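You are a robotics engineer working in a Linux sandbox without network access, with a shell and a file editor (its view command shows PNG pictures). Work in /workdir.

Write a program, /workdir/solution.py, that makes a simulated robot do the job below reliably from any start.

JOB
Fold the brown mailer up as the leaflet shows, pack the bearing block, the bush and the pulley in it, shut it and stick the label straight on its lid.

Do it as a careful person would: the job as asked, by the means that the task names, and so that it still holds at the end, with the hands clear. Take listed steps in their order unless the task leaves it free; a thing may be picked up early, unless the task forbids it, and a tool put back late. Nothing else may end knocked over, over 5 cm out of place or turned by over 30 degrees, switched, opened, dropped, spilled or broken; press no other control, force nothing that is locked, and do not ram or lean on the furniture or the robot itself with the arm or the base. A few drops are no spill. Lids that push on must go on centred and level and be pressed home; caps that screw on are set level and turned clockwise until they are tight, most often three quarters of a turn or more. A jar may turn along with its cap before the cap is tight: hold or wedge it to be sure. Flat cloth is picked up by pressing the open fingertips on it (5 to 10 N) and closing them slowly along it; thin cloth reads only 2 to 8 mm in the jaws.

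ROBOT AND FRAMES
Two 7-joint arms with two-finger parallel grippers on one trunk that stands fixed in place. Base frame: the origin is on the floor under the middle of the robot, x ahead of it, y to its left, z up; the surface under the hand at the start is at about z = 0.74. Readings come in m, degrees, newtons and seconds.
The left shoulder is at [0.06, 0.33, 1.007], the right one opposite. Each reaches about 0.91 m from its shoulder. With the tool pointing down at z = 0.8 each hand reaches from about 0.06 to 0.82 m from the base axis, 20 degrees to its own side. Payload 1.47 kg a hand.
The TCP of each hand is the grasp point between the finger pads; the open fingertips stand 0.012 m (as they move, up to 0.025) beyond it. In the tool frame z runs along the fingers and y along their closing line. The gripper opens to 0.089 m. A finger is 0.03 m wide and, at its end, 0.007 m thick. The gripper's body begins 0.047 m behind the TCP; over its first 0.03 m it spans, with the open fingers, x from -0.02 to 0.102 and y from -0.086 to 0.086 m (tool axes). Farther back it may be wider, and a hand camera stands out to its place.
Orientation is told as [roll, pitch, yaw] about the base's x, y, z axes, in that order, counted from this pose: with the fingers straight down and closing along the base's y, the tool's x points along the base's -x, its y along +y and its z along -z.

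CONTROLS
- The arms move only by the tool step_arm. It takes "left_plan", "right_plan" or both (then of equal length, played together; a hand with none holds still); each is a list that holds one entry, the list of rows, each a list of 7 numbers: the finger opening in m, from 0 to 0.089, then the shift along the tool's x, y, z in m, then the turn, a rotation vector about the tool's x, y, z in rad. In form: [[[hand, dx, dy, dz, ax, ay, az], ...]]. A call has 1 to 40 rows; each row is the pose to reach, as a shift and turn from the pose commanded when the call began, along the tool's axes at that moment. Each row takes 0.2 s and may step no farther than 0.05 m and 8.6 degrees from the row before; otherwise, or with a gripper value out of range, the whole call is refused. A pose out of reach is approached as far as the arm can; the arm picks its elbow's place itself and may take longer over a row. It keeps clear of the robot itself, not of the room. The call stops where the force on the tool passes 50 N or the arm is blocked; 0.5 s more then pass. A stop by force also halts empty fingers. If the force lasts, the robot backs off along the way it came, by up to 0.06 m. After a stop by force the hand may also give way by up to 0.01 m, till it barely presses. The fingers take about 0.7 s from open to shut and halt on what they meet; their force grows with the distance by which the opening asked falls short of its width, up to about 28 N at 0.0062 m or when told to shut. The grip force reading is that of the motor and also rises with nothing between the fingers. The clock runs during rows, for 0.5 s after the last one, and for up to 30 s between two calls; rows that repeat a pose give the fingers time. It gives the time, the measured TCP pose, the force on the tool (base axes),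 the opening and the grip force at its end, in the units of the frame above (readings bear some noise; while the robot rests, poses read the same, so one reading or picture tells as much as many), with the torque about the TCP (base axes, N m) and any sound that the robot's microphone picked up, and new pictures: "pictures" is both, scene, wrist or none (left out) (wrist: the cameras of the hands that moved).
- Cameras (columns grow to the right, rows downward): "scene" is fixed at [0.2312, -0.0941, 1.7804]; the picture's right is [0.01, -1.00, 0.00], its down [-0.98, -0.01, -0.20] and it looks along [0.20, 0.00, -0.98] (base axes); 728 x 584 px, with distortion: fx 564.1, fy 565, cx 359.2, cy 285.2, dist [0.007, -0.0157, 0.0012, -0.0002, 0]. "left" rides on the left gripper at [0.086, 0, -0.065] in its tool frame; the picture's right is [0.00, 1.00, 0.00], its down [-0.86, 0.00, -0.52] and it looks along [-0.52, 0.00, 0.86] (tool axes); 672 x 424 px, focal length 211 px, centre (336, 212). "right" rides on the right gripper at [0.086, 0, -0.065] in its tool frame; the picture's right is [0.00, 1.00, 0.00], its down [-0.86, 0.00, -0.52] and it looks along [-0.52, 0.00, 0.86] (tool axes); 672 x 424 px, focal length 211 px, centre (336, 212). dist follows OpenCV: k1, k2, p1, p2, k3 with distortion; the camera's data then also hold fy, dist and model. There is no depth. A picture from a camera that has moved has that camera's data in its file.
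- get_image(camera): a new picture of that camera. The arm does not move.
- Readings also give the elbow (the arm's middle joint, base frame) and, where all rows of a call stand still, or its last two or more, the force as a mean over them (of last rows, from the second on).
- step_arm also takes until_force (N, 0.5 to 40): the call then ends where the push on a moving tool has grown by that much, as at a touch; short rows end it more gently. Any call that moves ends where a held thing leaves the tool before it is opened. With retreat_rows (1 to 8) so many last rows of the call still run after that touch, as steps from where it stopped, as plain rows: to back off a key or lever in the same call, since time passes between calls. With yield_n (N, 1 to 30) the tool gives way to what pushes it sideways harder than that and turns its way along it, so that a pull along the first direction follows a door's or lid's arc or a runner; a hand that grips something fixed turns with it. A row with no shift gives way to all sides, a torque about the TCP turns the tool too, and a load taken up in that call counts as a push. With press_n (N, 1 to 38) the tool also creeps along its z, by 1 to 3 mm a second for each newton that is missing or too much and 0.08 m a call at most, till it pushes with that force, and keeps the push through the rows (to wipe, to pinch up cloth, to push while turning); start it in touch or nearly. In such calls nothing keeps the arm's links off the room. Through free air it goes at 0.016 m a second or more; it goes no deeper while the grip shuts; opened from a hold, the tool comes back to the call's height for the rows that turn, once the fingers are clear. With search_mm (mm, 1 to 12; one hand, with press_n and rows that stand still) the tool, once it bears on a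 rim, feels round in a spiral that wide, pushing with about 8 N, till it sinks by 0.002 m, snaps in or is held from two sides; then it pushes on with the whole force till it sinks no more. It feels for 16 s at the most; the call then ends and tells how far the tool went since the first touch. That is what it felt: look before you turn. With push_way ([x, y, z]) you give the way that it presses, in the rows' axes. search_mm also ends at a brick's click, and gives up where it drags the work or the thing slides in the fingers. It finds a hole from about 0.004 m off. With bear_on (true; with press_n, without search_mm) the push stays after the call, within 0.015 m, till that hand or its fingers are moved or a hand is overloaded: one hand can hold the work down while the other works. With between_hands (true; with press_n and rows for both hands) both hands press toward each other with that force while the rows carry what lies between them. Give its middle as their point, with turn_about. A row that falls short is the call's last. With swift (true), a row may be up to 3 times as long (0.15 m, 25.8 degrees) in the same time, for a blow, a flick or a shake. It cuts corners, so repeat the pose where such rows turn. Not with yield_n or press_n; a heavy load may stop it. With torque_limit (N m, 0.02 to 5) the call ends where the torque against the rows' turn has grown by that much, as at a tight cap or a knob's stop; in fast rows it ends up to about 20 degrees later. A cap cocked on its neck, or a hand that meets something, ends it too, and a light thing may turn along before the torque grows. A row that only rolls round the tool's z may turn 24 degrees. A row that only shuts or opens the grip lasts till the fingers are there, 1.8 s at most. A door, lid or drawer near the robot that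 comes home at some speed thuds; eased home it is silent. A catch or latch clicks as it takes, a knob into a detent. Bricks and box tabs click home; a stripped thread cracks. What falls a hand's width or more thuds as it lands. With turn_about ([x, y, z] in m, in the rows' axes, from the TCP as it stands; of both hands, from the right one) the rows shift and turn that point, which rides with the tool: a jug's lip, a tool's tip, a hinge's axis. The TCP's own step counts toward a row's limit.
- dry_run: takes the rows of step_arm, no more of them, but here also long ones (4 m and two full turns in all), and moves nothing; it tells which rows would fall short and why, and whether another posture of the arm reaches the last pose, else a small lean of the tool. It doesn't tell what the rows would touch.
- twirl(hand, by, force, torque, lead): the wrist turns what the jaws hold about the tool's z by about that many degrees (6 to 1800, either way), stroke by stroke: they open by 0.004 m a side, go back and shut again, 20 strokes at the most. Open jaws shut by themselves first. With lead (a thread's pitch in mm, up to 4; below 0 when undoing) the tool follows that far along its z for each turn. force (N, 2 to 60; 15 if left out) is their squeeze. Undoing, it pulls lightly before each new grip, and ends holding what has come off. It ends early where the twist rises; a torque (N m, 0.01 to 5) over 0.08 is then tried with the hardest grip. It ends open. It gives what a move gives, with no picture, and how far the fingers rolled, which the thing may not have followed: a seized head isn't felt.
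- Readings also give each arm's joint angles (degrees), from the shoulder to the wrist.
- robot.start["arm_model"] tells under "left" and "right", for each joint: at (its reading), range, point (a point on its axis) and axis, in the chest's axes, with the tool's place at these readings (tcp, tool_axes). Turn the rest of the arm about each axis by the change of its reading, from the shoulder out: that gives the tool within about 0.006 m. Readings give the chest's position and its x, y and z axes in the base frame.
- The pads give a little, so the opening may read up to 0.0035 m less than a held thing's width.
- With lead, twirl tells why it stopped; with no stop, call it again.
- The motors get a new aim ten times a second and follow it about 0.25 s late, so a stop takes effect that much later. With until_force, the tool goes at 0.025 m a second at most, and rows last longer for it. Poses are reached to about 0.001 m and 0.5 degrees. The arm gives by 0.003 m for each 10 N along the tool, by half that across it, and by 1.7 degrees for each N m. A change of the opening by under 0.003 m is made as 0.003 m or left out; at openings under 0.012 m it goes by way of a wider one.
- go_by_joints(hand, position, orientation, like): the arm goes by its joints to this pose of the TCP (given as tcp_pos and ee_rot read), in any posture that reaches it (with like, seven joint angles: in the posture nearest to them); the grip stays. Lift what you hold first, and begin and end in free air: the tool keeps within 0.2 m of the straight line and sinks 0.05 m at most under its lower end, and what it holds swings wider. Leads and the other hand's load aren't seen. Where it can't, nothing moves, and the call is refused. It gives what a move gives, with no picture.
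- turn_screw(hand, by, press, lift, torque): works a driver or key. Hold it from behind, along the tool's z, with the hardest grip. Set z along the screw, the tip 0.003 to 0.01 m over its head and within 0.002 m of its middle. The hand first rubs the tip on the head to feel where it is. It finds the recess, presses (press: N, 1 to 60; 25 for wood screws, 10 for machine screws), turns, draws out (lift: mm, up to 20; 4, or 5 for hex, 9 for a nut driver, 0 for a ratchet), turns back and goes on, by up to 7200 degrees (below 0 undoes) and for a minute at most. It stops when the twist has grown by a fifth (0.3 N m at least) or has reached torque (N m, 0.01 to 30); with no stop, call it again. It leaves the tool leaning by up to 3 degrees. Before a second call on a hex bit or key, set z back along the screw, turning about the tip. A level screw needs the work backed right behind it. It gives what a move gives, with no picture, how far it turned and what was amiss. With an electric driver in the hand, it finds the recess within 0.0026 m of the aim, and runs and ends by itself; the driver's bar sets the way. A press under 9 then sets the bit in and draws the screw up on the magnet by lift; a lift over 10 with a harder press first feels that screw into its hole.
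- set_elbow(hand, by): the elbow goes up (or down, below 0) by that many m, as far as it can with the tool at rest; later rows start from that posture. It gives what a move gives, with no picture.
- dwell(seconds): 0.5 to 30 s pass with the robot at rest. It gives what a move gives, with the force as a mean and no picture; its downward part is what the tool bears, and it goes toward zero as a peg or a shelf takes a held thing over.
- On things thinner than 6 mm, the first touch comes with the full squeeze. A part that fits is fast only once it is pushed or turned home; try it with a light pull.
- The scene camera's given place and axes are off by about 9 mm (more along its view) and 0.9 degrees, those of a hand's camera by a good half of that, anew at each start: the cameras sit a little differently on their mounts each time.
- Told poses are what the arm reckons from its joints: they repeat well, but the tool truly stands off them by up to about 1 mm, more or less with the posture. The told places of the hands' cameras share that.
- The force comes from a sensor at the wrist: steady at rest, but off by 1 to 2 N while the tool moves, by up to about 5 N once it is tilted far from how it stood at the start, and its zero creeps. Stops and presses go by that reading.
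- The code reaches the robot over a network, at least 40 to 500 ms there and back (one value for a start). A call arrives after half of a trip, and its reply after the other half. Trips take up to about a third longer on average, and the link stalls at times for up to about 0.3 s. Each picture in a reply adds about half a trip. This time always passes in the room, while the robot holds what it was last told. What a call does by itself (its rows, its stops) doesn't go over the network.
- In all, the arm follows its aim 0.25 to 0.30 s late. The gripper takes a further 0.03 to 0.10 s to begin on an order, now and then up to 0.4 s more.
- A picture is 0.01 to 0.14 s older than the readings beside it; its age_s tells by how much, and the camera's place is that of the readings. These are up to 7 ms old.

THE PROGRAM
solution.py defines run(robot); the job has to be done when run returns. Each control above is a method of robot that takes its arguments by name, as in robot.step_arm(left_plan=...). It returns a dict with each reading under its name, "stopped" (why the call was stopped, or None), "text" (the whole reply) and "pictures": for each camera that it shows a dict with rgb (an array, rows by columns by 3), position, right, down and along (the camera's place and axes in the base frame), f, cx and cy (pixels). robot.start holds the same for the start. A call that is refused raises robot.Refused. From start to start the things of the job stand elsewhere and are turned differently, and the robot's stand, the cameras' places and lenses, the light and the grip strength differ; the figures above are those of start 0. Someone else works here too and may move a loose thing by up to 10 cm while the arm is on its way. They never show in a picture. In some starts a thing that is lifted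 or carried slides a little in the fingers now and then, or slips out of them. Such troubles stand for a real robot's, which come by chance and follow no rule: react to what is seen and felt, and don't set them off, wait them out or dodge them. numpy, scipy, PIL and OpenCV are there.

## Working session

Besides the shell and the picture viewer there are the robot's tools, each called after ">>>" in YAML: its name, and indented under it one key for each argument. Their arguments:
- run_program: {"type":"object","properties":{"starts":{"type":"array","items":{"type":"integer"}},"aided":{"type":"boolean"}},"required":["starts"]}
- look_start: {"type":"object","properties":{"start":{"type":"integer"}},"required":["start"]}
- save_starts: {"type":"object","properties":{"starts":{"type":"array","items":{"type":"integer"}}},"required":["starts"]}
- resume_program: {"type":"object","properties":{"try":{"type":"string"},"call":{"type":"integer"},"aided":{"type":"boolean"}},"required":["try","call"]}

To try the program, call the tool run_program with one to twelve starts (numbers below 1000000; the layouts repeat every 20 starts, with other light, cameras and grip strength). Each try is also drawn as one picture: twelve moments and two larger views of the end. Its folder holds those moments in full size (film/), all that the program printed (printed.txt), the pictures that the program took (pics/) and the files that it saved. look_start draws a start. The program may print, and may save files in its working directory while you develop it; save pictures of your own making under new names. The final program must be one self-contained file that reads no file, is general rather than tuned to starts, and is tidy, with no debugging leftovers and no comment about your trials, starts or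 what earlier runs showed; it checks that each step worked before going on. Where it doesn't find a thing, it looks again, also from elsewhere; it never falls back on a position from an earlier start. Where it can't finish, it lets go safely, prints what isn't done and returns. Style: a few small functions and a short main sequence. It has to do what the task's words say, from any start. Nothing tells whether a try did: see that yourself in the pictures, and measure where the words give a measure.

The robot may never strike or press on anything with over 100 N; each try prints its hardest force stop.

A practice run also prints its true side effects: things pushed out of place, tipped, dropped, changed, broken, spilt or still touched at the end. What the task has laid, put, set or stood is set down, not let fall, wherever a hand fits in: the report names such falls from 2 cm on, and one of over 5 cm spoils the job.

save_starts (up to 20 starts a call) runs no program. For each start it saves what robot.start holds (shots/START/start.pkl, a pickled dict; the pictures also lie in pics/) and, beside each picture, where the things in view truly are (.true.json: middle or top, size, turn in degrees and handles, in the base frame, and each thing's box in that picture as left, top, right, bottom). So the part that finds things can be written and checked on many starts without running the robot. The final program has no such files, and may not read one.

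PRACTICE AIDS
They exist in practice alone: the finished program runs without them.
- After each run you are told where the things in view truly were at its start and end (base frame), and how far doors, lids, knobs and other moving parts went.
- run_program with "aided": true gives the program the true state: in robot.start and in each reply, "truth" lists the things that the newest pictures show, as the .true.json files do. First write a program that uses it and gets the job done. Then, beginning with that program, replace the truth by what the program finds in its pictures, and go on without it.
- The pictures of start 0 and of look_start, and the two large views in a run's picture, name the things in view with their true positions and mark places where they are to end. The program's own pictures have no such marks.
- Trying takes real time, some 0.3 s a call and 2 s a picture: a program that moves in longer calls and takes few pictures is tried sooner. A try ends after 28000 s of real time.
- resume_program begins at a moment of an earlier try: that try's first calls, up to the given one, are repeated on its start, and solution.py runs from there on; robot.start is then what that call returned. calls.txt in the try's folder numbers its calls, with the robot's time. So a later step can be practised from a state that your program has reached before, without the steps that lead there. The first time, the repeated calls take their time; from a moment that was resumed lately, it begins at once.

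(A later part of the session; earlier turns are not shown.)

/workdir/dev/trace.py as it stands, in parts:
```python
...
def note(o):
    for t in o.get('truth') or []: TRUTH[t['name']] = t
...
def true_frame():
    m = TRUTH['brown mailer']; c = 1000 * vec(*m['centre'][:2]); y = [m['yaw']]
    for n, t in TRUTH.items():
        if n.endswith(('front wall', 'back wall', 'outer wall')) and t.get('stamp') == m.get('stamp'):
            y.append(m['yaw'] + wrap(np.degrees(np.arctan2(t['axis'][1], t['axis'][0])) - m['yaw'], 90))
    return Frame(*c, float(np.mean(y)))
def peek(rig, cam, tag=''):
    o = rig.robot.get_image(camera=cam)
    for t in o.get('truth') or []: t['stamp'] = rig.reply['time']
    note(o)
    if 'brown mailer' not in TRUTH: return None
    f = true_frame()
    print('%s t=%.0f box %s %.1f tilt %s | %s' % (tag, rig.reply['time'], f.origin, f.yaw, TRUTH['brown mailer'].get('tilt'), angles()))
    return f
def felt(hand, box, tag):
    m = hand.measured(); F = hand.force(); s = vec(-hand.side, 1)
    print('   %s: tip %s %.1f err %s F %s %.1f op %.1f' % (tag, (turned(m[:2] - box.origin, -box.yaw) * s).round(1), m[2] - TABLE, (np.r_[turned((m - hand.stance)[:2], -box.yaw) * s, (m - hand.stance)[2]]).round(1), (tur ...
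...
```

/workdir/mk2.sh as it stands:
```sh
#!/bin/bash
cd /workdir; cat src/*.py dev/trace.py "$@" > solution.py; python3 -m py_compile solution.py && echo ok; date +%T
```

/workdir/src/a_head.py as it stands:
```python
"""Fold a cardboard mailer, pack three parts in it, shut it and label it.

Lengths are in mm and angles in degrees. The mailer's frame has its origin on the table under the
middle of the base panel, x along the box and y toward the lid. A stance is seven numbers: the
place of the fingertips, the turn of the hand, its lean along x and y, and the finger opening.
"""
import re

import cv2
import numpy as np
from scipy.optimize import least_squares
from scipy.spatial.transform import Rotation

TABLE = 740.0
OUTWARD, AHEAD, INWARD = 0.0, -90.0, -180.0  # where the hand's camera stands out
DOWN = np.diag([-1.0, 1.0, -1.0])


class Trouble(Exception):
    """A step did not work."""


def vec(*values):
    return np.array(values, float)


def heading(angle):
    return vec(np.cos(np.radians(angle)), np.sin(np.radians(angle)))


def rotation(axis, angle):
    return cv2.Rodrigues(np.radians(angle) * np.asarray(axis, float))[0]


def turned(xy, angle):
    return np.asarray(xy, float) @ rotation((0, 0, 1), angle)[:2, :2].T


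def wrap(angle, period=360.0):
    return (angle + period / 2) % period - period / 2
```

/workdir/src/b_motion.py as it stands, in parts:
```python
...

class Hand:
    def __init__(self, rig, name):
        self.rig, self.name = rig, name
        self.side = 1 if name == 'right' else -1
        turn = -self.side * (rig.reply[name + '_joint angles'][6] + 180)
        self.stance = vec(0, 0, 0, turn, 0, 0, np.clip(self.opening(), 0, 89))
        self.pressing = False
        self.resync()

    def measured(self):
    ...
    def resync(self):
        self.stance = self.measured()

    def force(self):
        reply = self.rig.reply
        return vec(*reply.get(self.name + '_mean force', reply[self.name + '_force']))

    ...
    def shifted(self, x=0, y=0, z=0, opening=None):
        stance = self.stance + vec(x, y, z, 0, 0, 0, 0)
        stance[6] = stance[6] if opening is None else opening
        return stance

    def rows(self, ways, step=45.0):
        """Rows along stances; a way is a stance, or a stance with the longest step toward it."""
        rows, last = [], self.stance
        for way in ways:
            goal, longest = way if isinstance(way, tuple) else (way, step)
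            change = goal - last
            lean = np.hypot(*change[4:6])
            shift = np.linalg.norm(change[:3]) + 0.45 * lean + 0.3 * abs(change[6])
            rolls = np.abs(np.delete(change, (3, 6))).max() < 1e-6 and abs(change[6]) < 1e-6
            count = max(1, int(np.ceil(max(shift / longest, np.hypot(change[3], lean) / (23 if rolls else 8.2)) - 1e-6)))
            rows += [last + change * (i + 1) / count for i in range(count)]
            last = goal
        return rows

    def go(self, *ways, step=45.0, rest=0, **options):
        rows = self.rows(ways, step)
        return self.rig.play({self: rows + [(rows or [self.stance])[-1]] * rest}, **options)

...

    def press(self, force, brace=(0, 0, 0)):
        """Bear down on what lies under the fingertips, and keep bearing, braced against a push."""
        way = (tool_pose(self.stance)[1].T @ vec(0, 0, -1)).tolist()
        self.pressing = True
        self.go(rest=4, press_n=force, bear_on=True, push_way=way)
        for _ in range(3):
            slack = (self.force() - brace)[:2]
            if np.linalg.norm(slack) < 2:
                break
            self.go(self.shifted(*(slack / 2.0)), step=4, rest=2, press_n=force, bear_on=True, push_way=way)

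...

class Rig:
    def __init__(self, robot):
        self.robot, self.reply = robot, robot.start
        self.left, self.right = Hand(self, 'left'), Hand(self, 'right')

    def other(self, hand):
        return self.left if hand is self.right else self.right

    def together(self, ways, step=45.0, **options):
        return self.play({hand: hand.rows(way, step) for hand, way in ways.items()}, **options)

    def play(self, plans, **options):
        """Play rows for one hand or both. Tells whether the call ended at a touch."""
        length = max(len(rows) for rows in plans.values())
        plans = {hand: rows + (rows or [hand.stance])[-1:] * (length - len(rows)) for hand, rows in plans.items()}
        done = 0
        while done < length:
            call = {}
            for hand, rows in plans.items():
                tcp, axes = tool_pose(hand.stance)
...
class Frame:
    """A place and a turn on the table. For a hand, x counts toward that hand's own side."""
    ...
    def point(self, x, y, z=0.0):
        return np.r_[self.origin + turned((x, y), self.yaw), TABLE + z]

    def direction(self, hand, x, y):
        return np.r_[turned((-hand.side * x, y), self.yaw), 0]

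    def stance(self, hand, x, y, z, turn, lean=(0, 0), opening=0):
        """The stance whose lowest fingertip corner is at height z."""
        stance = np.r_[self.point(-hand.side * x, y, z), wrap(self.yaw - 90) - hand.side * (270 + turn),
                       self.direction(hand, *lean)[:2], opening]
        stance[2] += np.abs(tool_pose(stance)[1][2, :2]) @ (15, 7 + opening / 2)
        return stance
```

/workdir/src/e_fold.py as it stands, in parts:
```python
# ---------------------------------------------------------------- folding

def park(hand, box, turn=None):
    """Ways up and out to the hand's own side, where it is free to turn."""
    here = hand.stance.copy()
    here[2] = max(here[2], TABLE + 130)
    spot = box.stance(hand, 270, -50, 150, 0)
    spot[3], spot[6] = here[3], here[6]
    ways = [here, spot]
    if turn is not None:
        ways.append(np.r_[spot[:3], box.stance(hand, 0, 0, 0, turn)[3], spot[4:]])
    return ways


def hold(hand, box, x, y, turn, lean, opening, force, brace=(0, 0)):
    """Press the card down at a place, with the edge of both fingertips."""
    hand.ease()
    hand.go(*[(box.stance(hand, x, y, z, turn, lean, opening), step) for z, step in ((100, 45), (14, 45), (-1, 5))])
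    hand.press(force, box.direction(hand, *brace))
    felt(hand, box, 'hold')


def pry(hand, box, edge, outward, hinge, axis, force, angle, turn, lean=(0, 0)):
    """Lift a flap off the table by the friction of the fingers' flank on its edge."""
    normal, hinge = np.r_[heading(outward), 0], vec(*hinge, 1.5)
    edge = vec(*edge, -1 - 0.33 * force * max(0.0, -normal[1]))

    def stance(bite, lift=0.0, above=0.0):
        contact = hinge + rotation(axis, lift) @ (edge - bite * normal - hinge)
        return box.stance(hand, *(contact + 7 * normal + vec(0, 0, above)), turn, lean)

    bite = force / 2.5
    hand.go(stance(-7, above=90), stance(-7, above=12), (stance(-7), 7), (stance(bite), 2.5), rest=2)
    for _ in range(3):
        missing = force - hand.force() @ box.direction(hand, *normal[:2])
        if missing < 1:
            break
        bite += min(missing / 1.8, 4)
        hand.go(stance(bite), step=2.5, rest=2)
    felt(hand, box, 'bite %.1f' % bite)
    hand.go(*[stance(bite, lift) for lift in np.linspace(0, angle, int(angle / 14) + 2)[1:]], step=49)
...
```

>>> run_program:
  starts: [13]
  aided: true

```text
start 13: the program ran to its end; ended at 56 s after 31 calls; force stops 0; side effects: ship box is still touched; picture: runs/035_start13/film.png
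truly, at the start (base frame, m): brown mailer middle [0.539, 0.003, 0.741], turned 87.0 degrees; bearing block middle [0.393, 0.309, 0.748], turned 70.0 degrees; brown mailer inside top [0.535, 0.003, 0.743], turned 87.0 degrees; bush middle [0.334, 0.391, 0.748], turned 81.0 degrees; pulley middle [0.44, 0.409, 0.748], turned 122.0 degrees; label middle [0.331, -0.193, 0.815], turned -116.0 degrees; brown mailer back wall middle [0.453, 0.007, 0.741], turned to -0.0 degrees (shut 90.0, open 0.0); brown mailer right inner wall middle [0.548, 0.202, 0.741], turned to 0.0 degrees (shut 90.0, open 0.0); brown mailer lid middle [0.369, 0.01, 0.741], turned to -0.0 degrees (shut 90.0, open 0.0); brown mailer right wall top middle [0.546, 0.167, 0.741], turned to 0.0 degrees (shut 90.0, open 0.0); brown mailer left back ear middle [0.449, -0.112, 0.741], turned to 0.0 degrees (shut 90.0, open 0.0); brown mailer right back ear middle [0.46, 0.125, 0.741], turned to 0.0 degrees (shut 90.0, open 0.0); brown mailer left lid wing middle [0.364, -0.1, 0.741], turned to 0.0 degrees (shut 90.0, open 0.0); brown mailer right lid wing middle [0.374, 0.121, 0.741], turned to 0.0 degrees (shut 90.0, open 0.0); brown mailer left outer wall middle [0.533, -0.127, 0.741], turned to -0.0 degrees (shut 90.0, open 0.0); brown mailer right outer wall middle [0.545, 0.132, 0.741], turned to -0.0 degrees (shut 90.0, open 0.0)
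truly, at the end (base frame, m): brown mailer middle [0.543, 0.002, 0.741], turned 87.0 degrees; bearing block middle [0.393, 0.309, 0.748], turned 70.0 degrees; brown mailer inside top [0.539, 0.003, 0.743], turned 87.0 degrees; bush middle [0.334, 0.391, 0.748], turned 81.0 degrees; pulley middle [0.44, 0.409, 0.748], turned 122.0 degrees; label middle [0.331, -0.193, 0.815], turned -116.0 degrees; brown mailer back wall middle [0.46, 0.006, 0.754], turned to 22.4 degrees (shut 90.0, open 0.0); brown mailer front wall middle [0.628, -0.002, 0.749], turned to 13.6 degrees (shut 90.0, open 0.0); brown mailer left outer wall middle [0.537, -0.128, 0.742], turned to 0.3 degrees (shut 90.0, open 0.0); brown mailer left back ear middle [0.456, -0.112, 0.753], turned to 0.2 degrees (shut 90.0, open 0.0); brown mailer left front ear middle [0.621, -0.12, 0.749], turned to -0.0 degrees (shut 90.0, open 0.0); brown mailer lid middle [0.383, 0.01, 0.785], turned to -0.5 degrees (shut 90.0, open 0.0); brown mailer left wall top middle [0.536, -0.162, 0.742], turned to -0.0 degrees (shut 90.0, open 0.0); brown mailer right back ear middle [0.467, 0.125, 0.753], turned to 0.2 degrees (shut 90.0, open 0.0); brown mailer right outer wall middle [0.549, 0.132, 0.742], turned to 0.2 degrees (shut 90.0, open 0.0); brown mailer left lid wing middle [0.377, -0.1, 0.785], turned to 0.2 degrees (shut 90.0, open 0.0)
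truly, parts that move: brown mailer back wall turns from 90 (shut) to 0 (open) degrees: -0 at the start, -0 to 64.9 on the way, 22.4 at the end; brown mailer right inner wall turns from 90 (shut) to 0 (open) degrees: 0 at the start, 0 to 0 on the way, 0 at the end; brown mailer lid turns from 90 (shut) to 0 (open) degrees: -0 at the start, -0.5 to 0.4 on the way, -0.5 at the end; brown mailer right wall top turns from 90 (shut) to 0 (open) degrees: 0 at the start, 0 to 0 on the way, 0 at the end; brown mailer left back ear turns from 90 (shut) to 0 (open) degrees: 0 at the start, 0 to 0.2 on the way, 0.2 at the end; brown mailer right back ear turns from 90 (shut) to 0 (open) degrees: 0 at the start, 0 to 0.2 on the way, 0.2 at the end; brown mailer left lid wing turns from 90 (shut) to 0 (open) degrees: 0 at the start, 0 to 0.2 on the way, 0.2 at the end; brown mailer right lid wing turns from 90 (shut) to 0 (open) degrees: 0 at the start, 0 to 0.2 on the way, 0.2 at the end
   hold: tip [-18.4  93.6] 3.4 err [-6.1 -5.2  0.8] F [0.6 5.4] 29.0 op 18.9
held t=23 box [543.   0.] 87.8 tilt 0 | 
   bite 5.9: tip [  33.1 -122.8] -0.7 err [ 1.1 -4.7  2.9] F [-1.3 -7.9] -0.0 op 0.0
   pried: tip [ 32.9 -15.9] 157.8 err [ 0.9 -1.6  2.9] F [-0.2 -2.8] 3.5 op 0.0
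base lifted t=33 box [539.   0.] 87.7 tilt 22 | bw=22 low=2 row=2
  >> t=34 stopped in row 1 (left hand): the held thing left the tool; the commanded pose is now the measured one
let go t=36 box [537.   4.] 87.7 tilt 22 | bw=22 low=1 row=1
   hold: tip [-23.5  21.7] 4.5 err [-5.8 -4.2  3.4] F [0.7 6.6] 30.2 op 10.5
held t=43 box [544.   3.] 87.8 tilt 0 | bw=22
   bite 11.5: tip [  33.7 -121.5] -0.7 err [ 1.7 -9.   5.3] F [ -2.5 -14.1] 0.2 op 0.0
   pried: tip [  34.2 -108.4] 37.2 err [ 2.2 -5.8  4.6] F [-0.3 -9.5] 2.2 op 0.0
pried t=55 box [543.   2.] 87.1 tilt 0 | bw=22 fw=14
```

```bash
cd /workdir && python3 - <<'EOF'
s=open('src/b_motion.py').read()
a=s.index("    def press(self, force"); b=s.index("class Rig:")
s=s[:a]+'''    def give(self, force):
        """How far the arm yields to a force on the fingertips."""
        reach = self.stance[:2] - vec(60, -330 * self.side)
        axes = rotation((0, 0, 1), np.degrees(np.arctan2(reach[1], reach[0])))
        return axes @ vec((0.6, 0, 0.33), (0, 3e-6 * reach @ reach, 0), (0.33, 0, 0.45)) @ axes.T @ force

    def tare(self):
        self.zero = self.zero + self.force()

    def bear(self, force, within):
        """Lean on what the fingertips touch until it pushes back with this force."""
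        for _ in range(4):
            missing = force - self.force()
            if np.linalg.norm(missing) < within:
                return
            self.go(self.shifted(*-0.85 * self.give(missing)), step=4, rest=2)
            felt(self, Frame(539, 3, 87), 'bear')

    def ease(self, height):
        """Take the load off and rise."""
        touch = np.r_[self.measured()[:3], self.stance[3:]]
        self.go((touch, 10), touch + vec(0, 0, height, 0, 0, 0, 0))


'''+s[b:]
s=s.replace("        self.pressing = False\n        self.resync()","        self.zero = np.zeros(3)\n        self.resync()")
s=s.replace("reply[self.name + '_force']))","reply[self.name + '_force'])) - self.zero")
open('src/b_motion.py','w').write(s)
open('src/e_fold.py','w').write('''

# ---------------------------------------------------------------- folding

def hold(hand, box, x, y, turn, lean, opening, force, brace=(0, 0)):
    """Press the card down at a place, braced against the other hand's push."""
    hand.go(*[box.stance(hand, x, y, z, turn, lean, opening) for z in (100, 14)], rest=2)
    hand.tare()
    hand.go(box.stance(hand, x, y, 2.5, turn, lean, opening), step=6)
    hand.bear(box.direction(hand, *brace) + vec(0, 0, force), 4)
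    felt(hand, box, 'hold')


def pry(hand, box, edge, hinge, force, angle, turn, lean=(0, 0)):
    """Lift a flap off the table by the friction of the closed fingertips on its edge."""
    edge, hinge = vec(*edge, 0), vec(*hinge, 0)
    length = np.linalg.norm(edge - hinge)
    outward = (edge - hinge) / length

    def stance(lift, out=0.0, up=0.0):
        return box.stance(hand, *(hinge + (length * heading(lift)[0] + 7 + out) * outward
                                  + vec(0, 0, length * heading(lift)[1] + up)), turn, lean)

    def push(lift):
        return force * (heading(lift)[0] * box.direction(hand, *outward[:2]) + vec(0, 0, heading(lift)[1]))

    hand.go(stance(0, 7, 80), stance(0, 7, 10), rest=2)
    hand.tare()
    hand.go((stance(0, 7, -0.7), 6), (stance(0, 0, -0.7), 2.5))
    hand.bear(push(0) + vec(0, 0, 2), 0.12 * force + 0.5)
    felt(hand, box, 'bite')
    offset = hand.stance[:3] - stance(0)[:3] + hand.give(push(0))
    hand.go(*[stance(lift) + np.r_[offset - hand.give(push(lift)), 0, 0, 0, 0]
              for lift in np.linspace(0, angle, int(angle / 11) + 2)[1:]], step=49)
    felt(hand, box, 'pried'); peek(hand.rig, hand.name, 'top')
    hand.go(stance(angle, 4, 4), stance(angle, 18, 10))


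def swing(length, angle):
    """Fingertip place (outward from the hinge, height) that holds a wall at an angle."""
    cos, sin = heading(angle)
    if angle <= 90:
        return length * cos + 1.5 * sin + 13, max(1.0, length * sin - 1.5 * cos - 14)
    proud = 1.5 + max(0.0, 6 * sin + 9 * cos)
    return (length - 15) * cos + proud * sin + 7, 1.5 + (length - 15) * sin - proud * cos


def sweep(hand, box, way, x, length, start, end, lean, dwell=2):
    """Swing the front (way -1) or back wall (way 1) up and over, and let it come back."""
    def stance(angle, out=0.0, up=0.0):
        reach, z = swing(length, angle)
        return box.stance(hand, x, way * (54 + reach + out), z + up, OUTWARD, lean)

    back = 0.6 * (end - 15) - 5
    bite = [(stance(a, -np.interp(a, (15, 35), (4, 0))), 30) for a in np.linspace(start, end, int((end - start) / 10) + 2)]
    hand.go(stance(start, 25, 70), stance(start, 25, 12), (stance(start, 12), 10), (stance(start), 10), *bite, rest=dwell)
    felt(hand, box, 'swept'); peek(hand.rig, hand.name, 'bent')
    hand.go(*[stance(a) for a in np.linspace(end, back, int((end - back) / 12) + 2)[1:]], stance(back, 15), stance(back, 15, 40), step=35)
''')
EOF
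cat > dev/m1.py <<'EOF'
def run(robot):
    rig = Rig(robot); L, R = rig.left, rig.right; note(robot.start)
    box = Frame(539, 3, 87.3)
    hold(L, box, -15, 94, OUTWARD, (8, 6), 16, 30, (0, 3))
    R.go(box.stance(R, 120, -130, 130, OUTWARD))
    box = peek(rig, 'right', 'held')
    pry(R, box, (32, -117), (32, 54), 8, 72, OUTWARD)
    R.go(box.stance(R, 150, -100, 190, OUTWARD))
    L.ease(90)
    hold(L, box, -8, 30, OUTWARD, (8, 5), 10, 31, (0, 7))
    box = peek(rig, 'right', 'held')
    pry(R, box, (32, -117), (32, -54), 15, 45, OUTWARD)
    sweep(R, box, -1, 72, 63, 12, 141, (12, 0))
    box = peek(rig, 'right', 'front done')
    R.go(box.stance(R, 200, -60, 130, OUTWARD), box.stance(R, 200, 200, 130, OUTWARD))
    L.ease(90)
    hold(L, box, 185, 0, OUTWARD, (8, 0), 40, 25)
    box = peek(rig, 'right', 'held')
    sweep(R, box, 1, 110, 158, 14, 145, (10, 0), 30)
    box = peek(rig, 'right', 'back done')
EOF
./mk2.sh dev/m1.py
```

```text
ok
08:20:14
```

>>> resume_program:
  try: "035_start13"
  call: 2
  aided: true

```text
start 13: the program ran to its end; ended at 101 s after 51 calls; force stops 0; side effects: ship box right inner is still touched; picture: runs/036_start13/film.png
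truly, at the start (base frame, m): brown mailer middle [0.539, 0.003, 0.741], turned 87.0 degrees; bearing block middle [0.393, 0.309, 0.748], turned 70.0 degrees; brown mailer inside top [0.535, 0.003, 0.743], turned 87.0 degrees; bush middle [0.334, 0.391, 0.748], turned 81.0 degrees; pulley middle [0.44, 0.409, 0.748], turned 122.0 degrees; label middle [0.331, -0.193, 0.815], turned -116.0 degrees; brown mailer back wall middle [0.453, 0.007, 0.741], turned to -0.0 degrees (shut 90.0, open 0.0); brown mailer right inner wall middle [0.548, 0.202, 0.741], turned to 0.0 degrees (shut 90.0, open 0.0); brown mailer lid middle [0.369, 0.01, 0.741], turned to -0.0 degrees (shut 90.0, open 0.0); brown mailer right wall top middle [0.546, 0.167, 0.741], turned to 0.0 degrees (shut 90.0, open 0.0); brown mailer left back ear middle [0.449, -0.112, 0.741], turned to 0.0 degrees (shut 90.0, open 0.0); brown mailer right back ear middle [0.46, 0.125, 0.741], turned to 0.0 degrees (shut 90.0, open 0.0); brown mailer left lid wing middle [0.364, -0.1, 0.741], turned to 0.0 degrees (shut 90.0, open 0.0); brown mailer right lid wing middle [0.374, 0.121, 0.741], turned to 0.0 degrees (shut 90.0, open 0.0); brown mailer left outer wall middle [0.533, -0.127, 0.741], turned to -0.0 degrees (shut 90.0, open 0.0); brown mailer right outer wall middle [0.545, 0.132, 0.741], turned to -0.0 degrees (shut 90.0, open 0.0)
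truly, at the end (base frame, m): brown mailer middle [0.537, 0.003, 0.742], turned 86.0 degrees; bearing block middle [0.393, 0.309, 0.748], turned 70.0 degrees; brown mailer inside top [0.533, 0.003, 0.743], turned 86.0 degrees; bush middle [0.334, 0.391, 0.748], turned 81.0 degrees; pulley middle [0.44, 0.409, 0.748], turned 122.0 degrees; label middle [0.331, -0.193, 0.815], turned -116.0 degrees; brown mailer right inner wall middle [0.551, 0.201, 0.741], turned to 0.3 degrees (shut 90.0, open 0.0); brown mailer right wall top middle [0.549, 0.167, 0.741], turned to -0.3 degrees (shut 90.0, open 0.0); brown mailer right outer wall middle [0.546, 0.132, 0.741], turned to -0.0 degrees (shut 90.0, open 0.0); brown mailer right back ear middle [0.465, 0.127, 0.755], turned to 0.1 degrees (shut 90.0, open 0.0); brown mailer right front ear middle [0.628, 0.115, 0.751], turned to -0.0 degrees (shut 90.0, open 0.0); brown mailer left lid wing middle [0.373, -0.096, 0.794], turned to 0.2 degrees (shut 90.0, open 0.0); brown mailer right lid wing middle [0.389, 0.123, 0.794], turned to 0.1 degrees (shut 90.0, open 0.0); brown mailer tuck flap middle [0.31, 0.018, 0.83], turned to -0.0 degrees (shut 90.0, open 0.0); brown mailer lid middle [0.381, 0.013, 0.794], turned to -0.3 degrees (shut 90.0, open 0.0); brown mailer left back ear middle [0.449, -0.11, 0.755], turned to 0.1 degrees (shut 90.0, open 0.0)
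truly, parts that move: brown mailer back wall turns from 90 (shut) to 0 (open) degrees: -0 at the start, -0 to 68.6 on the way, 24.9 at the end; brown mailer right inner wall turns from 90 (shut) to 0 (open) degrees: 0 at the start, 0 to 0.3 on the way, 0.3 at the end; brown mailer lid turns from 90 (shut) to 0 (open) degrees: -0 at the start, -0.3 to 0.3 on the way, -0.3 at the end; brown mailer right wall top turns from 90 (shut) to 0 (open) degrees: 0 at the start, -0.3 to 0 on the way, -0.3 at the end; brown mailer left back ear turns from 90 (shut) to 0 (open) degrees: 0 at the start, 0 to 0.2 on the way, 0.1 at the end; brown mailer right back ear turns from 90 (shut) to 0 (open) degrees: 0 at the start, 0 to 0.1 on the way, 0.1 at the end; brown mailer left lid wing turns from 90 (shut) to 0 (open) degrees: 0 at the start, 0 to 0.2 on the way, 0.2 at the end; brown mailer right lid wing turns from 90 (shut) to 0 (open) degrees: 0 at the start, 0 to 0.2 on the way, 0.1 at the end
[-7.  -5.7 17.4] F [-1.7  2.2] 25.1 op 18.0
   bear: tip [-15.6  98.9] 3.5 err [-7.  -6.4 18.7] F [-1.2  1.8] 26.6 op 18.3
   hold: tip [-15.  99.] 3.5 err [-7.  -6.4 18.7] F [-1.2  1.8] 26.6 op 18.3
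held t=24 box [539.   3.] 87.1 tilt 0 | 
   bear: tip [  32.2 -122.9] -0.9 err [ 1.7 -3.8  1.9] F [ 1.1 -6. ] 2.3 op 0.0
   bear: tip [  32.3 -122.8] -0.8 err [ 1.2 -4.6  2.5] F [-0.2 -7.2] 1.8 op 0.0
   bite: tip [  32.5 -122.7] -0.8 err [ 1.2 -4.6  2.5] F [-0.2 -7.2] 1.8 op 0.0
   pried: tip [33.6 -5. ] 161.3 err [-0.7 -3.   3.8] F [-0.4 -3. ] 6.7 op 0.0
top t=33 box [504.   4.] 87.0 tilt 69 | bw=69 fw=8 low=2
  >> t=39 stopped in row 5 (left hand): the held thing left the tool; the commanded pose is now the measured one
   bear: tip [-7.8 32.1] 4.7 err [-5.5 -1.2  9.2] F [-3.9  2.6] 12.9 op 9.6
   bear: tip [-7.8 32.5] 4.4 err [-6.1 -3.  14.2] F [-2.2  3.6] 20.1 op 10.5
   bear: tip [-7.8 32.5] 4.2 err [-6.6 -3.8 17.1] F [-2.   5.3] 24.8 op 10.9
   bear: tip [-7.8 32.6] 4.2 err [-6.4 -4.4 18.7] F [-1.6  4.7] 26.2 op 10.9
   hold: tip [-7.7 32.6] 4.2 err [-6.4 -4.4 18.7] F [-1.6  4.7] 26.2 op 10.9
held t=49 box [540.   2.] 87.1 tilt 0 | bw=25 fw=1
   bear: tip [  32.  -123.2] -1.0 err [ 3.1 -8.4  4. ] F [ 2. -9.] 2.6 op 0.0
   bear: tip [  32.6 -121.8] -0.8 err [  3.4 -10.2   5.7] F [  0.9 -13.1] 1.9 op 0.0
   bite: tip [  31.9 -120.7] -0.8 err [  3.4 -10.2   5.7] F [  0.9 -13.1] 1.9 op 0.0
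   pried: tip [  33.1 -102.2] 41.5 err [ 1.5 -9.9  7. ] F [  0.2 -11.2] 5.4 op 0.0
top t=59 box [537.   2.] 86.0 tilt 0 | bw=25 fw=44 row=1
   swept: tip [ 72.2 -25.3] 35.6 err [ 0.2 -0.7 -0.4] F [0.  0.3] 0.3 op 0.0
bent t=66 box [538.   2.] 86.0 tilt 0 | bw=25 fw=19 row=1
front done t=69 box [538.   2.] 86.0 tilt 0 | bw=25 fw=19 row=1
  >> t=73 stopped in row 4 (left hand): the held thing left the tool; the commanded pose is now the measured one
   bear: tip [184.3  -1.1] 4.4 err [-0.7 -6.   9.2] F [-0.6 -1.2] 11.8 op 41.2
   bear: tip [184.2  -0.6] 4.1 err [-1.3 -8.4 13.6] F [-1.3 -1.6] 18.0 op 42.5
   bear: tip [184.1  -0.3] 4.0 err [-1.  -9.3 15.7] F [-1.1 -1.6] 21.1 op 42.5
   bear: tip [184.2  -0.2] 3.9 err [-0.6 -9.5 16.5] F [ 0.3 -0.4] 23.2 op 42.5
   hold: tip [185.2   2.1] 3.9 err [-0.4 -9.5 16.5] F [ 0.3 -0.4] 23.2 op 42.5
held t=85 box [537.   3.] 86.0 tilt 0 | bw=25 fw=19
   swept: tip [110.2 -55.7] 86.5 err [ 0.2 -0.5 -0.9] F [-0.1 -0. ] 0.3 op 0.0
bent t=97 box [537.   3.] 86.0 tilt 0 | bw=25 fw=19
back done t=100 box [537.   3.] 86.0 tilt 0 | bw=25 fw=19
```

```bash
cd /workdir && python3 - <<'EOF'
s=open('src/b_motion.py').read()
s=s.replace("""        return axes @ vec((0.6, 0, 0.33), (0, 3e-6 * reach @ reach, 0), (0.33, 0, 0.45)) @ axes.T @ force""",
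"""        far = np.linalg.norm(reach) / 500
        return axes @ vec((0.68, 0, 0.36 * far), (0, 0.7 * far ** 2, 0), (0.36 * far, 0, 0.68 * far)) @ axes.T @ force""")
s=s.replace("-0.85 * self.give","-self.give").replace("            felt(self, Frame(539, 3, 87), 'bear')\n","")
open('src/b_motion.py','w').write(s)
s=open('src/e_fold.py').read()
s=s.replace("max(1.0, length * sin - 1.5 * cos - 14)","max(2.0, length * sin - np.interp(angle, (45, 80), (30, 15)))")
a=s.index("    bite = [(stance(a"); b=s.index("    felt(hand, box, 'swept')")
s=s[:a]+'''    hand.go(stance(start, 15, 70), stance(start, 15, 12), (stance(start, 8), 10),
            *[(stance(a), 30) for a in np.linspace(start, end, int((end - start) / 10) + 2)], rest=dwell)
'''+s[b:]
open('src/e_fold.py','w').write(s)
s=open('dev/m1.py').read()
s=s.replace("10, 31, (0, 7))","10, 35, (0, 7))").replace("(32, -54), 15, 45,","(32, -54), 15, 68,").replace("72, 63, 12, 141","72, 63, 20, 141").replace("158, 14, 145","158, 16, 145")
open('dev/m1.py','w').write(s)
EOF
./mk2.sh dev/m1.py
```

```text
ok
08:25:13
```

>>> resume_program:
  try: "035_start13"
  call: 2
  aided: true

```text
start 13: the program ran to its end; ended at 93 s after 43 calls; force stops 0; side effects: ship box right inner is still touched; picture: runs/037_start13/film.png
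truly, at the start (base frame, m): brown mailer middle [0.539, 0.003, 0.741], turned 87.0 degrees; bearing block middle [0.393, 0.309, 0.748], turned 70.0 degrees; brown mailer inside top [0.535, 0.003, 0.743], turned 87.0 degrees; bush middle [0.334, 0.391, 0.748], turned 81.0 degrees; pulley middle [0.44, 0.409, 0.748], turned 122.0 degrees; label middle [0.331, -0.193, 0.815], turned -116.0 degrees; brown mailer back wall middle [0.453, 0.007, 0.741], turned to -0.0 degrees (shut 90.0, open 0.0); brown mailer right inner wall middle [0.548, 0.202, 0.741], turned to 0.0 degrees (shut 90.0, open 0.0); brown mailer lid middle [0.369, 0.01, 0.741], turned to -0.0 degrees (shut 90.0, open 0.0); brown mailer right wall top middle [0.546, 0.167, 0.741], turned to 0.0 degrees (shut 90.0, open 0.0); brown mailer left back ear middle [0.449, -0.112, 0.741], turned to 0.0 degrees (shut 90.0, open 0.0); brown mailer right back ear middle [0.46, 0.125, 0.741], turned to 0.0 degrees (shut 90.0, open 0.0); brown mailer left lid wing middle [0.364, -0.1, 0.741], turned to 0.0 degrees (shut 90.0, open 0.0); brown mailer right lid wing middle [0.374, 0.121, 0.741], turned to 0.0 degrees (shut 90.0, open 0.0); brown mailer left outer wall middle [0.533, -0.127, 0.741], turned to -0.0 degrees (shut 90.0, open 0.0); brown mailer right outer wall middle [0.545, 0.132, 0.741], turned to -0.0 degrees (shut 90.0, open 0.0)
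truly, at the end (base frame, m): brown mailer middle [0.54, 0.002, 0.742], turned 86.0 degrees; bearing block middle [0.393, 0.309, 0.748], turned 70.0 degrees; brown mailer inside top [0.536, 0.002, 0.743], turned 86.0 degrees; bush middle [0.334, 0.391, 0.748], turned 81.0 degrees; pulley middle [0.44, 0.409, 0.748], turned 122.0 degrees; label middle [0.331, -0.193, 0.815], turned -116.0 degrees; brown mailer right inner wall middle [0.552, 0.201, 0.741], turned to 0.6 degrees (shut 90.0, open 0.0); brown mailer right wall top middle [0.55, 0.167, 0.741], turned to -0.6 degrees (shut 90.0, open 0.0); brown mailer right outer wall middle [0.548, 0.132, 0.741], turned to -0.0 degrees (shut 90.0, open 0.0); brown mailer right front ear middle [0.611, 0.117, 0.77], turned to -0.2 degrees (shut 90.0, open 0.0); brown mailer right back ear middle [0.481, 0.125, 0.769], turned to -1.2 degrees (shut 90.0, open 0.0); brown mailer left lid wing middle [0.434, -0.102, 0.848], turned to -1.5 degrees (shut 90.0, open 0.0); brown mailer tuck flap middle [0.411, 0.01, 0.922], turned to -0.0 degrees (shut 90.0, open 0.0); brown mailer lid middle [0.441, 0.008, 0.848], turned to 0.3 degrees (shut 90.0, open 0.0); brown mailer right lid wing middle [0.448, 0.118, 0.848], turned to 0.4 degrees (shut 90.0, open 0.0); brown mailer left back ear middle [0.466, -0.112, 0.769], turned to -1.2 degrees (shut 90.0, open 0.0)
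truly, parts that move: brown mailer back wall turns from 90 (shut) to 0 (open) degrees: -0 at the start, -0 to 67.5 on the way, 24.1 at the end; brown mailer right inner wall turns from 90 (shut) to 0 (open) degrees: 0 at the start, -0.5 to 0.6 on the way, 0.6 at the end; brown mailer lid turns from 90 (shut) to 0 (open) degrees: -0 at the start, -0.3 to 9.6 on the way, 0.3 at the end; brown mailer right wall top turns from 90 (shut) to 0 (open) degrees: 0 at the start, -0.6 to 0 on the way, -0.6 at the end; brown mailer left back ear turns from 90 (shut) to 0 (open) degrees: 0 at the start, -1.8 to 0.1 on the way, -1.2 at the end; brown mailer right back ear turns from 90 (shut) to 0 (open) degrees: 0 at the start, -2.7 to 0.5 on the way, -1.2 at the end; brown mailer left lid wing turns from 90 (shut) to 0 (open) degrees: 0 at the start, -1.5 to 8 on the way, -1.5 at the end; brown mailer right lid wing turns from 90 (shut) to 0 (open) degrees: 0 at the start, 0 to 0.5 on the way, 0.4 at the end
   hold: tip [-15.7  98.2] 3.3 err [-7.8 -6.  19.8] F [-1.9  3.7] 28.9 op 18.9
held t=22 box [539.   3.] 87.1 tilt 0 | 
   bite: tip [  32.3 -122.8] -0.8 err [ 0.9 -5.9  3.5] F [-0.4 -8. ] 2.4 op 0.0
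   pried: tip [32.5 -4.6] 161.3 err [-2.  -4.5  7.5] F [-2.  -5.1] 10.3 op 0.0
top t=32 box [505.   4.] 87.1 tilt 68 | bw=68 fw=11 lbe=-2 low=3
  >> t=38 stopped in row 5 (left hand): the held thing left the tool; the commanded pose is now the measured one
   hold: tip [-8.1 32.7] 4.0 err [-8.3 -3.7 22.1] F [-1.8  8.5] 32.9 op 11.5
held t=44 box [539.   2.] 87.1 tilt 0 | bw=23
   bite: tip [  32.6 -122.4] -1.0 err [  4.9 -10.3   4.2] F [ -0.  -15.1] 2.1 op 0.0
   pried: tip [ 33.6 -83.5] 56.1 err [ 0.4 -8.9 11.5] F [-1.3 -9.5] 13.2 op 0.0
top t=55 box [539.   2.] 86.5 tilt 0 | bw=23 fw=67
   swept: tip [ 71.6 -25.9] 38.0 err [-0.4 -1.3  2. ] F [ 0.  -1.7] 3.2 op 0.0
bent t=62 box [539.   2.] 86.0 tilt 0 | bw=23 fw=134
front done t=65 box [539.   2.] 86.0 tilt 0 | bw=23 fw=70
  >> t=70 stopped in row 5 (left hand): the held thing left the tool; the commanded pose is now the measured one
   hold: tip [185.2   0.1] 4.0 err [-1.7 -8.  15.7] F [-0.9  1.8] 24.9 op 42.5
held t=77 box [539.   2.] 86.0 tilt 0 | bw=24 fw=70
   swept: tip [111.2 -56. ] 87.2 err [ 1.2 -0.7 -0.2] F [0.4 0.9] 1.3 op 0.0
bent t=90 box [540.   2.] 86.4 tilt 0 | bw=24 fw=70 llw=8 lid=9 rbe=-3
back done t=93 box [540.   2.] 86.3 tilt 0 | bw=24 fw=70 lbe=-1 llw=-2 rbe=-1
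```

```bash
cd /workdir && tail -3 runs/037_start13/calls.txt; cat >> src/e_fold.py <<'EOF'


def fold_ear(hand, box, way, end=145):
    """Swing the ear of the front (way -1) or back wall (way 1) in, on the hand's own side."""
    def stance(angle, out=0.0, up=0.0):
        cos, sin = heading(angle)
        y = 62 - 36 * sin + 8 * np.clip(2 * cos, -1, 1) + out
        return box.stance(hand, 95 + 36 * cos + 14, way * y, 9 + up + 3 * sin, OUTWARD, (30, 0))

    aside = stance(0, 28) + np.r_[box.direction(hand, 45, 0), 0, 0, 0, 0]
    hand.go(aside + vec(0, 0, 75, 0, 0, 0, 0), aside + vec(0, 0, 10, 0, 0, 0, 0), stance(0, 28),
            *[stance(a) for a in np.linspace(0, end, 8)], step=25, rest=2)
    felt(hand, box, 'ear'); peek(hand.rig, hand.name, 'ear bent')
    hand.go(stance(110), stance(80), stance(80) + np.r_[box.direction(hand, 70, 0), 0, 0, 0, 0] + vec(0, 0, 50, 0, 0, 0, 0), step=30)
EOF
cat > dev/m2.py <<'EOF'
def run(robot):
    rig = Rig(robot); L, R = rig.left, rig.right; note(robot.start)
    box = Frame(540, 2, 86.3)
    R.go(box.stance(R, 240, 60, 190, OUTWARD))
    L.stance[:3] += -L.give(L.force())
    L.ease(110)
    L.go(box.stance(L, 185, -20, 130, AHEAD))
    hold(L, box, 45, 0, AHEAD, (8, 0), 20, 30)
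    box = peek(rig, 'left', 'held')
    R.go(box.stance(R, 220, -60, 110, OUTWARD, (30, 0)))
    fold_ear(R, box, -1); peek(rig, 'right', 'front ear')
    fold_ear(R, box, 1); peek(rig, 'right', 'back ear')
    R.go(box.stance(R, 240, 0, 100, AHEAD))
    box = peek(rig, 'left', 'held')
    pry(R, box, (229.5, 0), (98.3, 0), 6, 62, AHEAD)
    peek(rig, 'right', 'pried')
EOF
./mk2.sh dev/m2.py
```

```text
43 89.8 s get_image
44 92.7 s step_arm
45 92.9 s get_image
ok
08:32:50
```

```bash
cd /workdir && sed -i 's/    L.ease(110)/    L.ease(110); L.go(rest=2); L.resync()/' dev/m2.py && ./mk2.sh dev/m2.py
```

```text
ok
08:33:03
```

>>> resume_program:
  try: "037_start13"
  call: 44
  aided: true

```text
start 13: the program crashed; ended at 120 s after 15 calls; force stops 1, the hardest at 50 N; side effects: ship label feed is still touched; ship box is still touched; picture: runs/038_start13/film.png
truly, at the start (base frame, m): brown mailer middle [0.539, 0.003, 0.741], turned 87.0 degrees; bearing block middle [0.393, 0.309, 0.748], turned 70.0 degrees; brown mailer inside top [0.535, 0.003, 0.743], turned 87.0 degrees; bush middle [0.334, 0.391, 0.748], turned 81.0 degrees; pulley middle [0.44, 0.409, 0.748], turned 122.0 degrees; label middle [0.331, -0.193, 0.815], turned -116.0 degrees; brown mailer back wall middle [0.453, 0.007, 0.741], turned to -0.0 degrees (shut 90.0, open 0.0); brown mailer right inner wall middle [0.548, 0.202, 0.741], turned to 0.0 degrees (shut 90.0, open 0.0); brown mailer lid middle [0.369, 0.01, 0.741], turned to -0.0 degrees (shut 90.0, open 0.0); brown mailer right wall top middle [0.546, 0.167, 0.741], turned to 0.0 degrees (shut 90.0, open 0.0); brown mailer left back ear middle [0.449, -0.112, 0.741], turned to 0.0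 degrees (shut 90.0, open 0.0); brown mailer right back ear middle [0.46, 0.125, 0.741], turned to 0.0 degrees (shut 90.0, open 0.0); brown mailer left lid wing middle [0.364, -0.1, 0.741], turned to 0.0 degrees (shut 90.0, open 0.0); brown mailer right lid wing middle [0.374, 0.121, 0.741], turned to 0.0 degrees (shut 90.0, open 0.0); brown mailer left outer wall middle [0.533, -0.127, 0.741], turned to -0.0 degrees (shut 90.0, open 0.0); brown mailer right outer wall middle [0.545, 0.132, 0.741], turned to -0.0 degrees (shut 90.0, open 0.0)
truly, at the end (base frame, m): brown mailer middle [0.539, 0.002, 0.741], turned 87.0 degrees; bearing block middle [0.393, 0.309, 0.748], turned 70.0 degrees; brown mailer inside top [0.535, 0.002, 0.743], turned 87.0 degrees; bush middle [0.334, 0.391, 0.748], turned 81.0 degrees; pulley middle [0.44, 0.409, 0.748], turned 122.0 degrees; label middle [0.331, -0.193, 0.815], turned -116.0 degrees; brown mailer right outer wall middle [0.547, 0.132, 0.742], turned to 0.1 degrees (shut 90.0, open 0.0); brown mailer front wall middle [0.605, -0.002, 0.77], turned to 67.1 degrees (shut 90.0, open 0.0); brown mailer back wall middle [0.473, 0.006, 0.771], turned to 67.2 degrees (shut 90.0, open 0.0); label feeder middle [0.376, -0.215, 0.777], turned -116.0 degrees; brown mailer right front ear middle [0.612, 0.117, 0.769], turned to -0.2 degrees (shut 90.0, open 0.0); brown mailer left lid wing middle [0.434, -0.102, 0.848], turned to -1.5 degrees (shut 90.0, open 0.0); brown mailer right back ear middle [0.48, 0.125, 0.769], turned to -1.2 degrees (shut 90.0, open 0.0); brown mailer right wall top middle [0.549, 0.167, 0.742], turned to -0.6 degrees (shut 90.0, open 0.0); brown mailer left back ear middle [0.466, -0.112, 0.769], turned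 to -1.2 degrees (shut 90.0, open 0.0); brown mailer lid middle [0.441, 0.008, 0.848], turned to 0.3 degrees (shut 90.0, open 0.0)
truly, parts that move: brown mailer back wall turns from 90 (shut) to 0 (open) degrees: -0 at the start, -0 to 67.5 on the way, 67.2 at the end; brown mailer right inner wall turns from 90 (shut) to 0 (open) degrees: 0 at the start, -0.5 to 0.6 on the way, 0.5 at the end; brown mailer lid turns from 90 (shut) to 0 (open) degrees: -0 at the start, -0.3 to 9.6 on the way, 0.3 at the end; brown mailer right wall top turns from 90 (shut) to 0 (open) degrees: 0 at the start, -0.6 to 0 on the way, -0.6 at the end; brown mailer left back ear turns from 90 (shut) to 0 (open) degrees: 0 at the start, -1.8 to 0.1 on the way, -1.2 at the end; brown mailer right back ear turns from 90 (shut) to 0 (open) degrees: 0 at the start, -2.7 to 0.5 on the way, -1.2 at the end; brown mailer left lid wing turns from 90 (shut) to 0 (open) degrees: 0 at the start, -1.5 to 8 on the way, -1.5 at the end; brown mailer right lid wing turns from 90 (shut) to 0 (open) degrees: 0 at the start, 0 to 0.5 on the way, 0.4 at the end
   hold: tip [50.9 -0.5] 0.9 err [-4.2 -9.5 19.3] F [-0.1 -1.4] 28.6 op 23.2
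held t=109 box [540.   2.] 86.4 tilt 0 | bw=67 fw=70 lbe=-1 llw=-2 rbe=-1
   ear: tip [ 80.1 -33.2] 17.9 err [ 0.6  0.1 -0.4] F [0.4 0.5] -0.1 op 0.0
ear bent t=115 box [540.   2.] 86.5 tilt 0 | bw=67 fw=67 lbe=-1 lfe=142 llw=-2 rbe=-1
front ear t=117 box [540.   2.] 86.5 tilt 0 | bw=67 fw=67 lbe=-1 lfe=75 llw=-2 rbe=-1
  >> t=120 stopped in row 8 (right hand): the force on the tool passed its limit at 50 N (the readings are from after the stop); the commanded pose is now the measured one
Traceback (most recent call last):
  File "solution.py", line 327, in run
    fold_ear(R, box, 1); peek(rig, 'right', 'back ear')
    ~~~~~~~~^^^^^^^^^^^
  File "solution.py", line 280, in fold_ear
    hand.go(aside + vec(0, 0, 75, 0, 0, 0, 0), aside + vec(0, 0, 10, 0, 0, 0, 0), stance(0, 28),
    ~~~~~~~^^^^^^^^^^^^^^^^^^^^^^^^^^^^^^^^^^^^^^^^^^^^^^^^^^^^^^^^^^^^^^^^^^^^^^^^^^^^^^^^^^^^^
  File "solution.py", line 114, in go
    return self.rig.play({self: rows + [(rows or [self.stance])[-1]] * rest}, **options)
           ~~~~~~~~~~~~~^^^^^^^^^^^^^^^^^^^^^^^^^^^^^^^^^^^^^^^^^^^^^^^^^^^^^^^^^^^^^^^^
  File "solution.py", line 190, in play
    raise Trouble('the arm was stopped: ' + stopped)
<run_path>.Trouble: the arm was stopped: stopped in row 8 (right hand): the force on the tool passed its limit at 50 N (the readings are from after the stop); the commanded pose is now the measured one
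```

```bash
cd /workdir && python3 - <<'EOF'
s=open('src/b_motion.py').read()
s=s.replace("""        self.side = 1 if name == 'right' else -1
""","""        self.side = 1 if name == 'right' else -1
        self.shoulder = vec(60, -330 * self.side)
""").replace("reach = self.stance[:2] - vec(60, -330 * self.side)","reach = self.stance[:2] - self.shoulder")
s=s.replace("""        stance[2] += np.abs(tool_pose""","""        reach = stance[:2] + 4.3 * stance[4:6] - hand.shoulder
        stance[4:6] -= reach * max(0.0, 1 - REACH / np.linalg.norm(reach)) / 4.3
        stance[2] += np.abs(tool_pose""").replace('''"""The stance whose lowest fingertip corner is at height z."""''','''"""The stance whose lowest fingertip corner is at height z; far out, the hand leans to get there."""''')
open('src/b_motion.py','w').write(s)
s=open('src/a_head.py').read()
s=s.replace("TABLE = 740.0\n","TABLE = 740.0\nREACH = 695.0  # of a wrist from its shoulder\n")
open('src/a_head.py','w').write(s)
s=open('src/e_fold.py').read()
s=s.replace("aside = stance(0, 28) + np.r_[box.direction(hand, 45, 0)","aside = stance(0, 28) + np.r_[box.direction(hand, 15, 0)")
open('src/e_fold.py','w').write(s)
open('src/d_place.py','w').write('''

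# ---------------------------------------------------------------- bringing the blank into place

HUB = (0.0, 37.0)  # middle of the smallest circle round the blank


def course(box, goal, pivot):
    """Small steps that take the blank to the pivot, turn it there and take it on to the goal."""
    turn = wrap(goal.yaw - box.yaw)
    marks = [np.r_[box.point(*HUB)[:2], 0]] + [np.r_[pivot, 0], np.r_[pivot, turn]] * int(abs(turn) > 6)
    marks.append(np.r_[goal.point(*HUB)[:2], turn])
    steps = [marks[0]]
    for start, end in zip(marks, marks[1:]):
        steps += list(np.linspace(start, end, int(np.linalg.norm((end - start) * (1, 1, 3)) / 18) + 2)[1:])
    return [Frame(*(step[:2] - turned(HUB, box.yaw + step[2])), box.yaw + step[2]) for step in steps]


def in_corners(rig, box, flip, slant, gap=0.0, z=0.0):
    """Stances with a closed hand in each of two opposite corners between an ear and a side flap."""
    frame = Frame(*box.origin, box.yaw + flip)
    return {hand: frame.stance(hand, 152.5 + gap, hand.side * slant * (71 + gap), z, AHEAD) for hand in rig.hands}


def shove(rig, box, goal, pivot):
    """Slide the blank as far along its course as one grip of both hands allows."""
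    steps = course(box, goal, pivot)

    def scope(grip):
        for count, step in enumerate(steps):
            left, right = in_corners(rig, step, *grip).values()
            if left[1] - right[1] < 115 or max(np.hypot(*left[4:6]), np.hypot(*right[4:6])) > 28:
                return count, 0
        return len(steps), left[1] - right[1]

    grip = max(((flip, slant) for flip in (0, 180) for slant in (-1, 1)), key=scope)
    steps = steps[:scope(grip)[0]]
    ways = [(in_corners(rig, box, *grip, gap, z), step) for gap, z, step in ((12, 90, 45), (12, 10, 45), (12, 0, 6), (0, 0, 6))]
    ways += [(in_corners(rig, step, *grip), 45) for step in steps + steps[-1:]]
    ways += [(in_corners(rig, steps[-1], *grip, gap, z), 45) for gap, z in ((6, 3), (6, 60))]
    rig.together([way for way in ways[:1]])
    rig.together(ways[1:])
''')
s=open('src/b_motion.py').read()
a=s.index("    def together("); b=s.index("    def play(")
s=s[:a]+'''    def together(self, ways, **options):
        """Move both hands in step; a way is their stances with the longest step toward them."""
        plans = {hand: [hand.stance] for hand in self.hands}
        for stances, step in ways:
            count = max(row_count(stances[hand] - plans[hand][-1], step) for hand in self.hands)
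            for hand, rows in plans.items():
                rows += list(np.linspace(rows[-1], stances[hand], count + 1)[1:])
        return self.play({hand: rows[1:] for hand, rows in plans.items()}, **options)

'''+s[b:]
s=s.replace("        self.left, self.right = Hand(self, 'left'), Hand(self, 'right')","        self.hands = self.left, self.right = Hand(self, 'left'), Hand(self, 'right')")
a=s.index("            change = goal - last"); b=s.index("            last = goal")
s=s[:a]+"            rows += list(np.linspace(last, goal, row_count(goal - last, longest) + 1)[1:])\n"+s[b:]
s=s.replace("class Hand:",'''def row_count(change, step):
    """How many rows a change of stance takes."""
    lean = np.hypot(*change[4:6])
    shift = np.linalg.norm(change[:3]) + 0.45 * lean + 0.3 * abs(change[6])
    only_rolls = np.abs(np.delete(change, 3)).max() < 1e-6
    return int(max(shift / step, np.hypot(change[3], lean) / (23 if only_rolls else 8.2)) - 1e-6) + 1


class Hand:''')
open('src/b_motion.py','w').write(s)
EOF
cat > dev/m1.py <<'EOF'
def stand_walls(rig, box, W, H):
    hold(H, box, -15, 90, OUTWARD, (8, 6), 16, 30, (0, 3))
    W.go(box.stance(W, 120, -130, 130, OUTWARD))
    box = peek(rig, W.name, 'held')
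    pry(W, box, (32, -117), (32, 54), 8, 72, OUTWARD)
    W.go(box.stance(W, 150, -100, 190, OUTWARD))
    H.ease(90)
    hold(H, box, -8, 30, OUTWARD, (8, 5), 10, 35, (0, 7))
    box = peek(rig, W.name, 'held')
    pry(W, box, (32, -117), (32, -54), 15, 68, OUTWARD)
    sweep(W, box, -1, 72, 63, 20, 145, (12, 0))
    box = peek(rig, W.name, 'front done')
    W.go(box.stance(W, 200, -60, 130, OUTWARD), box.stance(W, 200, 200, 130, OUTWARD))
    H.ease(90)
    hold(H, box, 185, 0, OUTWARD, (8, 0), 40, 25)
    sweep(W, box, 1, 110, 158, 16, 150, (10, 0))
    W.go(box.stance(W, 240, 60, 190, OUTWARD))
    box = peek(rig, W.name, 'back done')
    H.ease(110)
    H.go(box.stance(H, 185, -20, 130, AHEAD))
    return box
def run(robot):
    rig = Rig(robot); L, R = rig.left, rig.right; note(robot.start)
    box = true_frame(); goal = Frame(480, 25, 90)
    rig.together([({h: np.r_[h.stance[:3], -h.side * 180, h.stance[4:]] for h in rig.hands}, 45)])
    shove(rig, box, goal, (443, 25))
    box = peek(rig, 'right', 'shoved')
    rig.together([({h: box.stance(h, 200, -30, 150, OUTWARD) for h in rig.hands}, 45)])
    box = stand_walls(rig, box, R, L)
    hold(L, box, 45, 0, AHEAD, (8, 0), 20, 30)
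    box = peek(rig, 'left', 'held')
    R.go(box.stance(R, 200, -60, 110, OUTWARD, (30, 0)))
    fold_ear(R, box, -1, 150); peek(rig, 'right', 'front ear')
    fold_ear(R, box, 1, 150); peek(rig, 'right', 'back ear')
    R.go(box.stance(R, 240, 0, 100, AHEAD))
    box = peek(rig, 'left', 'held')
    pry(R, box, (229.5, 0), (98.3, 0), 6, 62, AHEAD)
    peek(rig, 'right', 'pried')
EOF
./mk2.sh dev/m1.py
```

```text
ok
08:38:52
```

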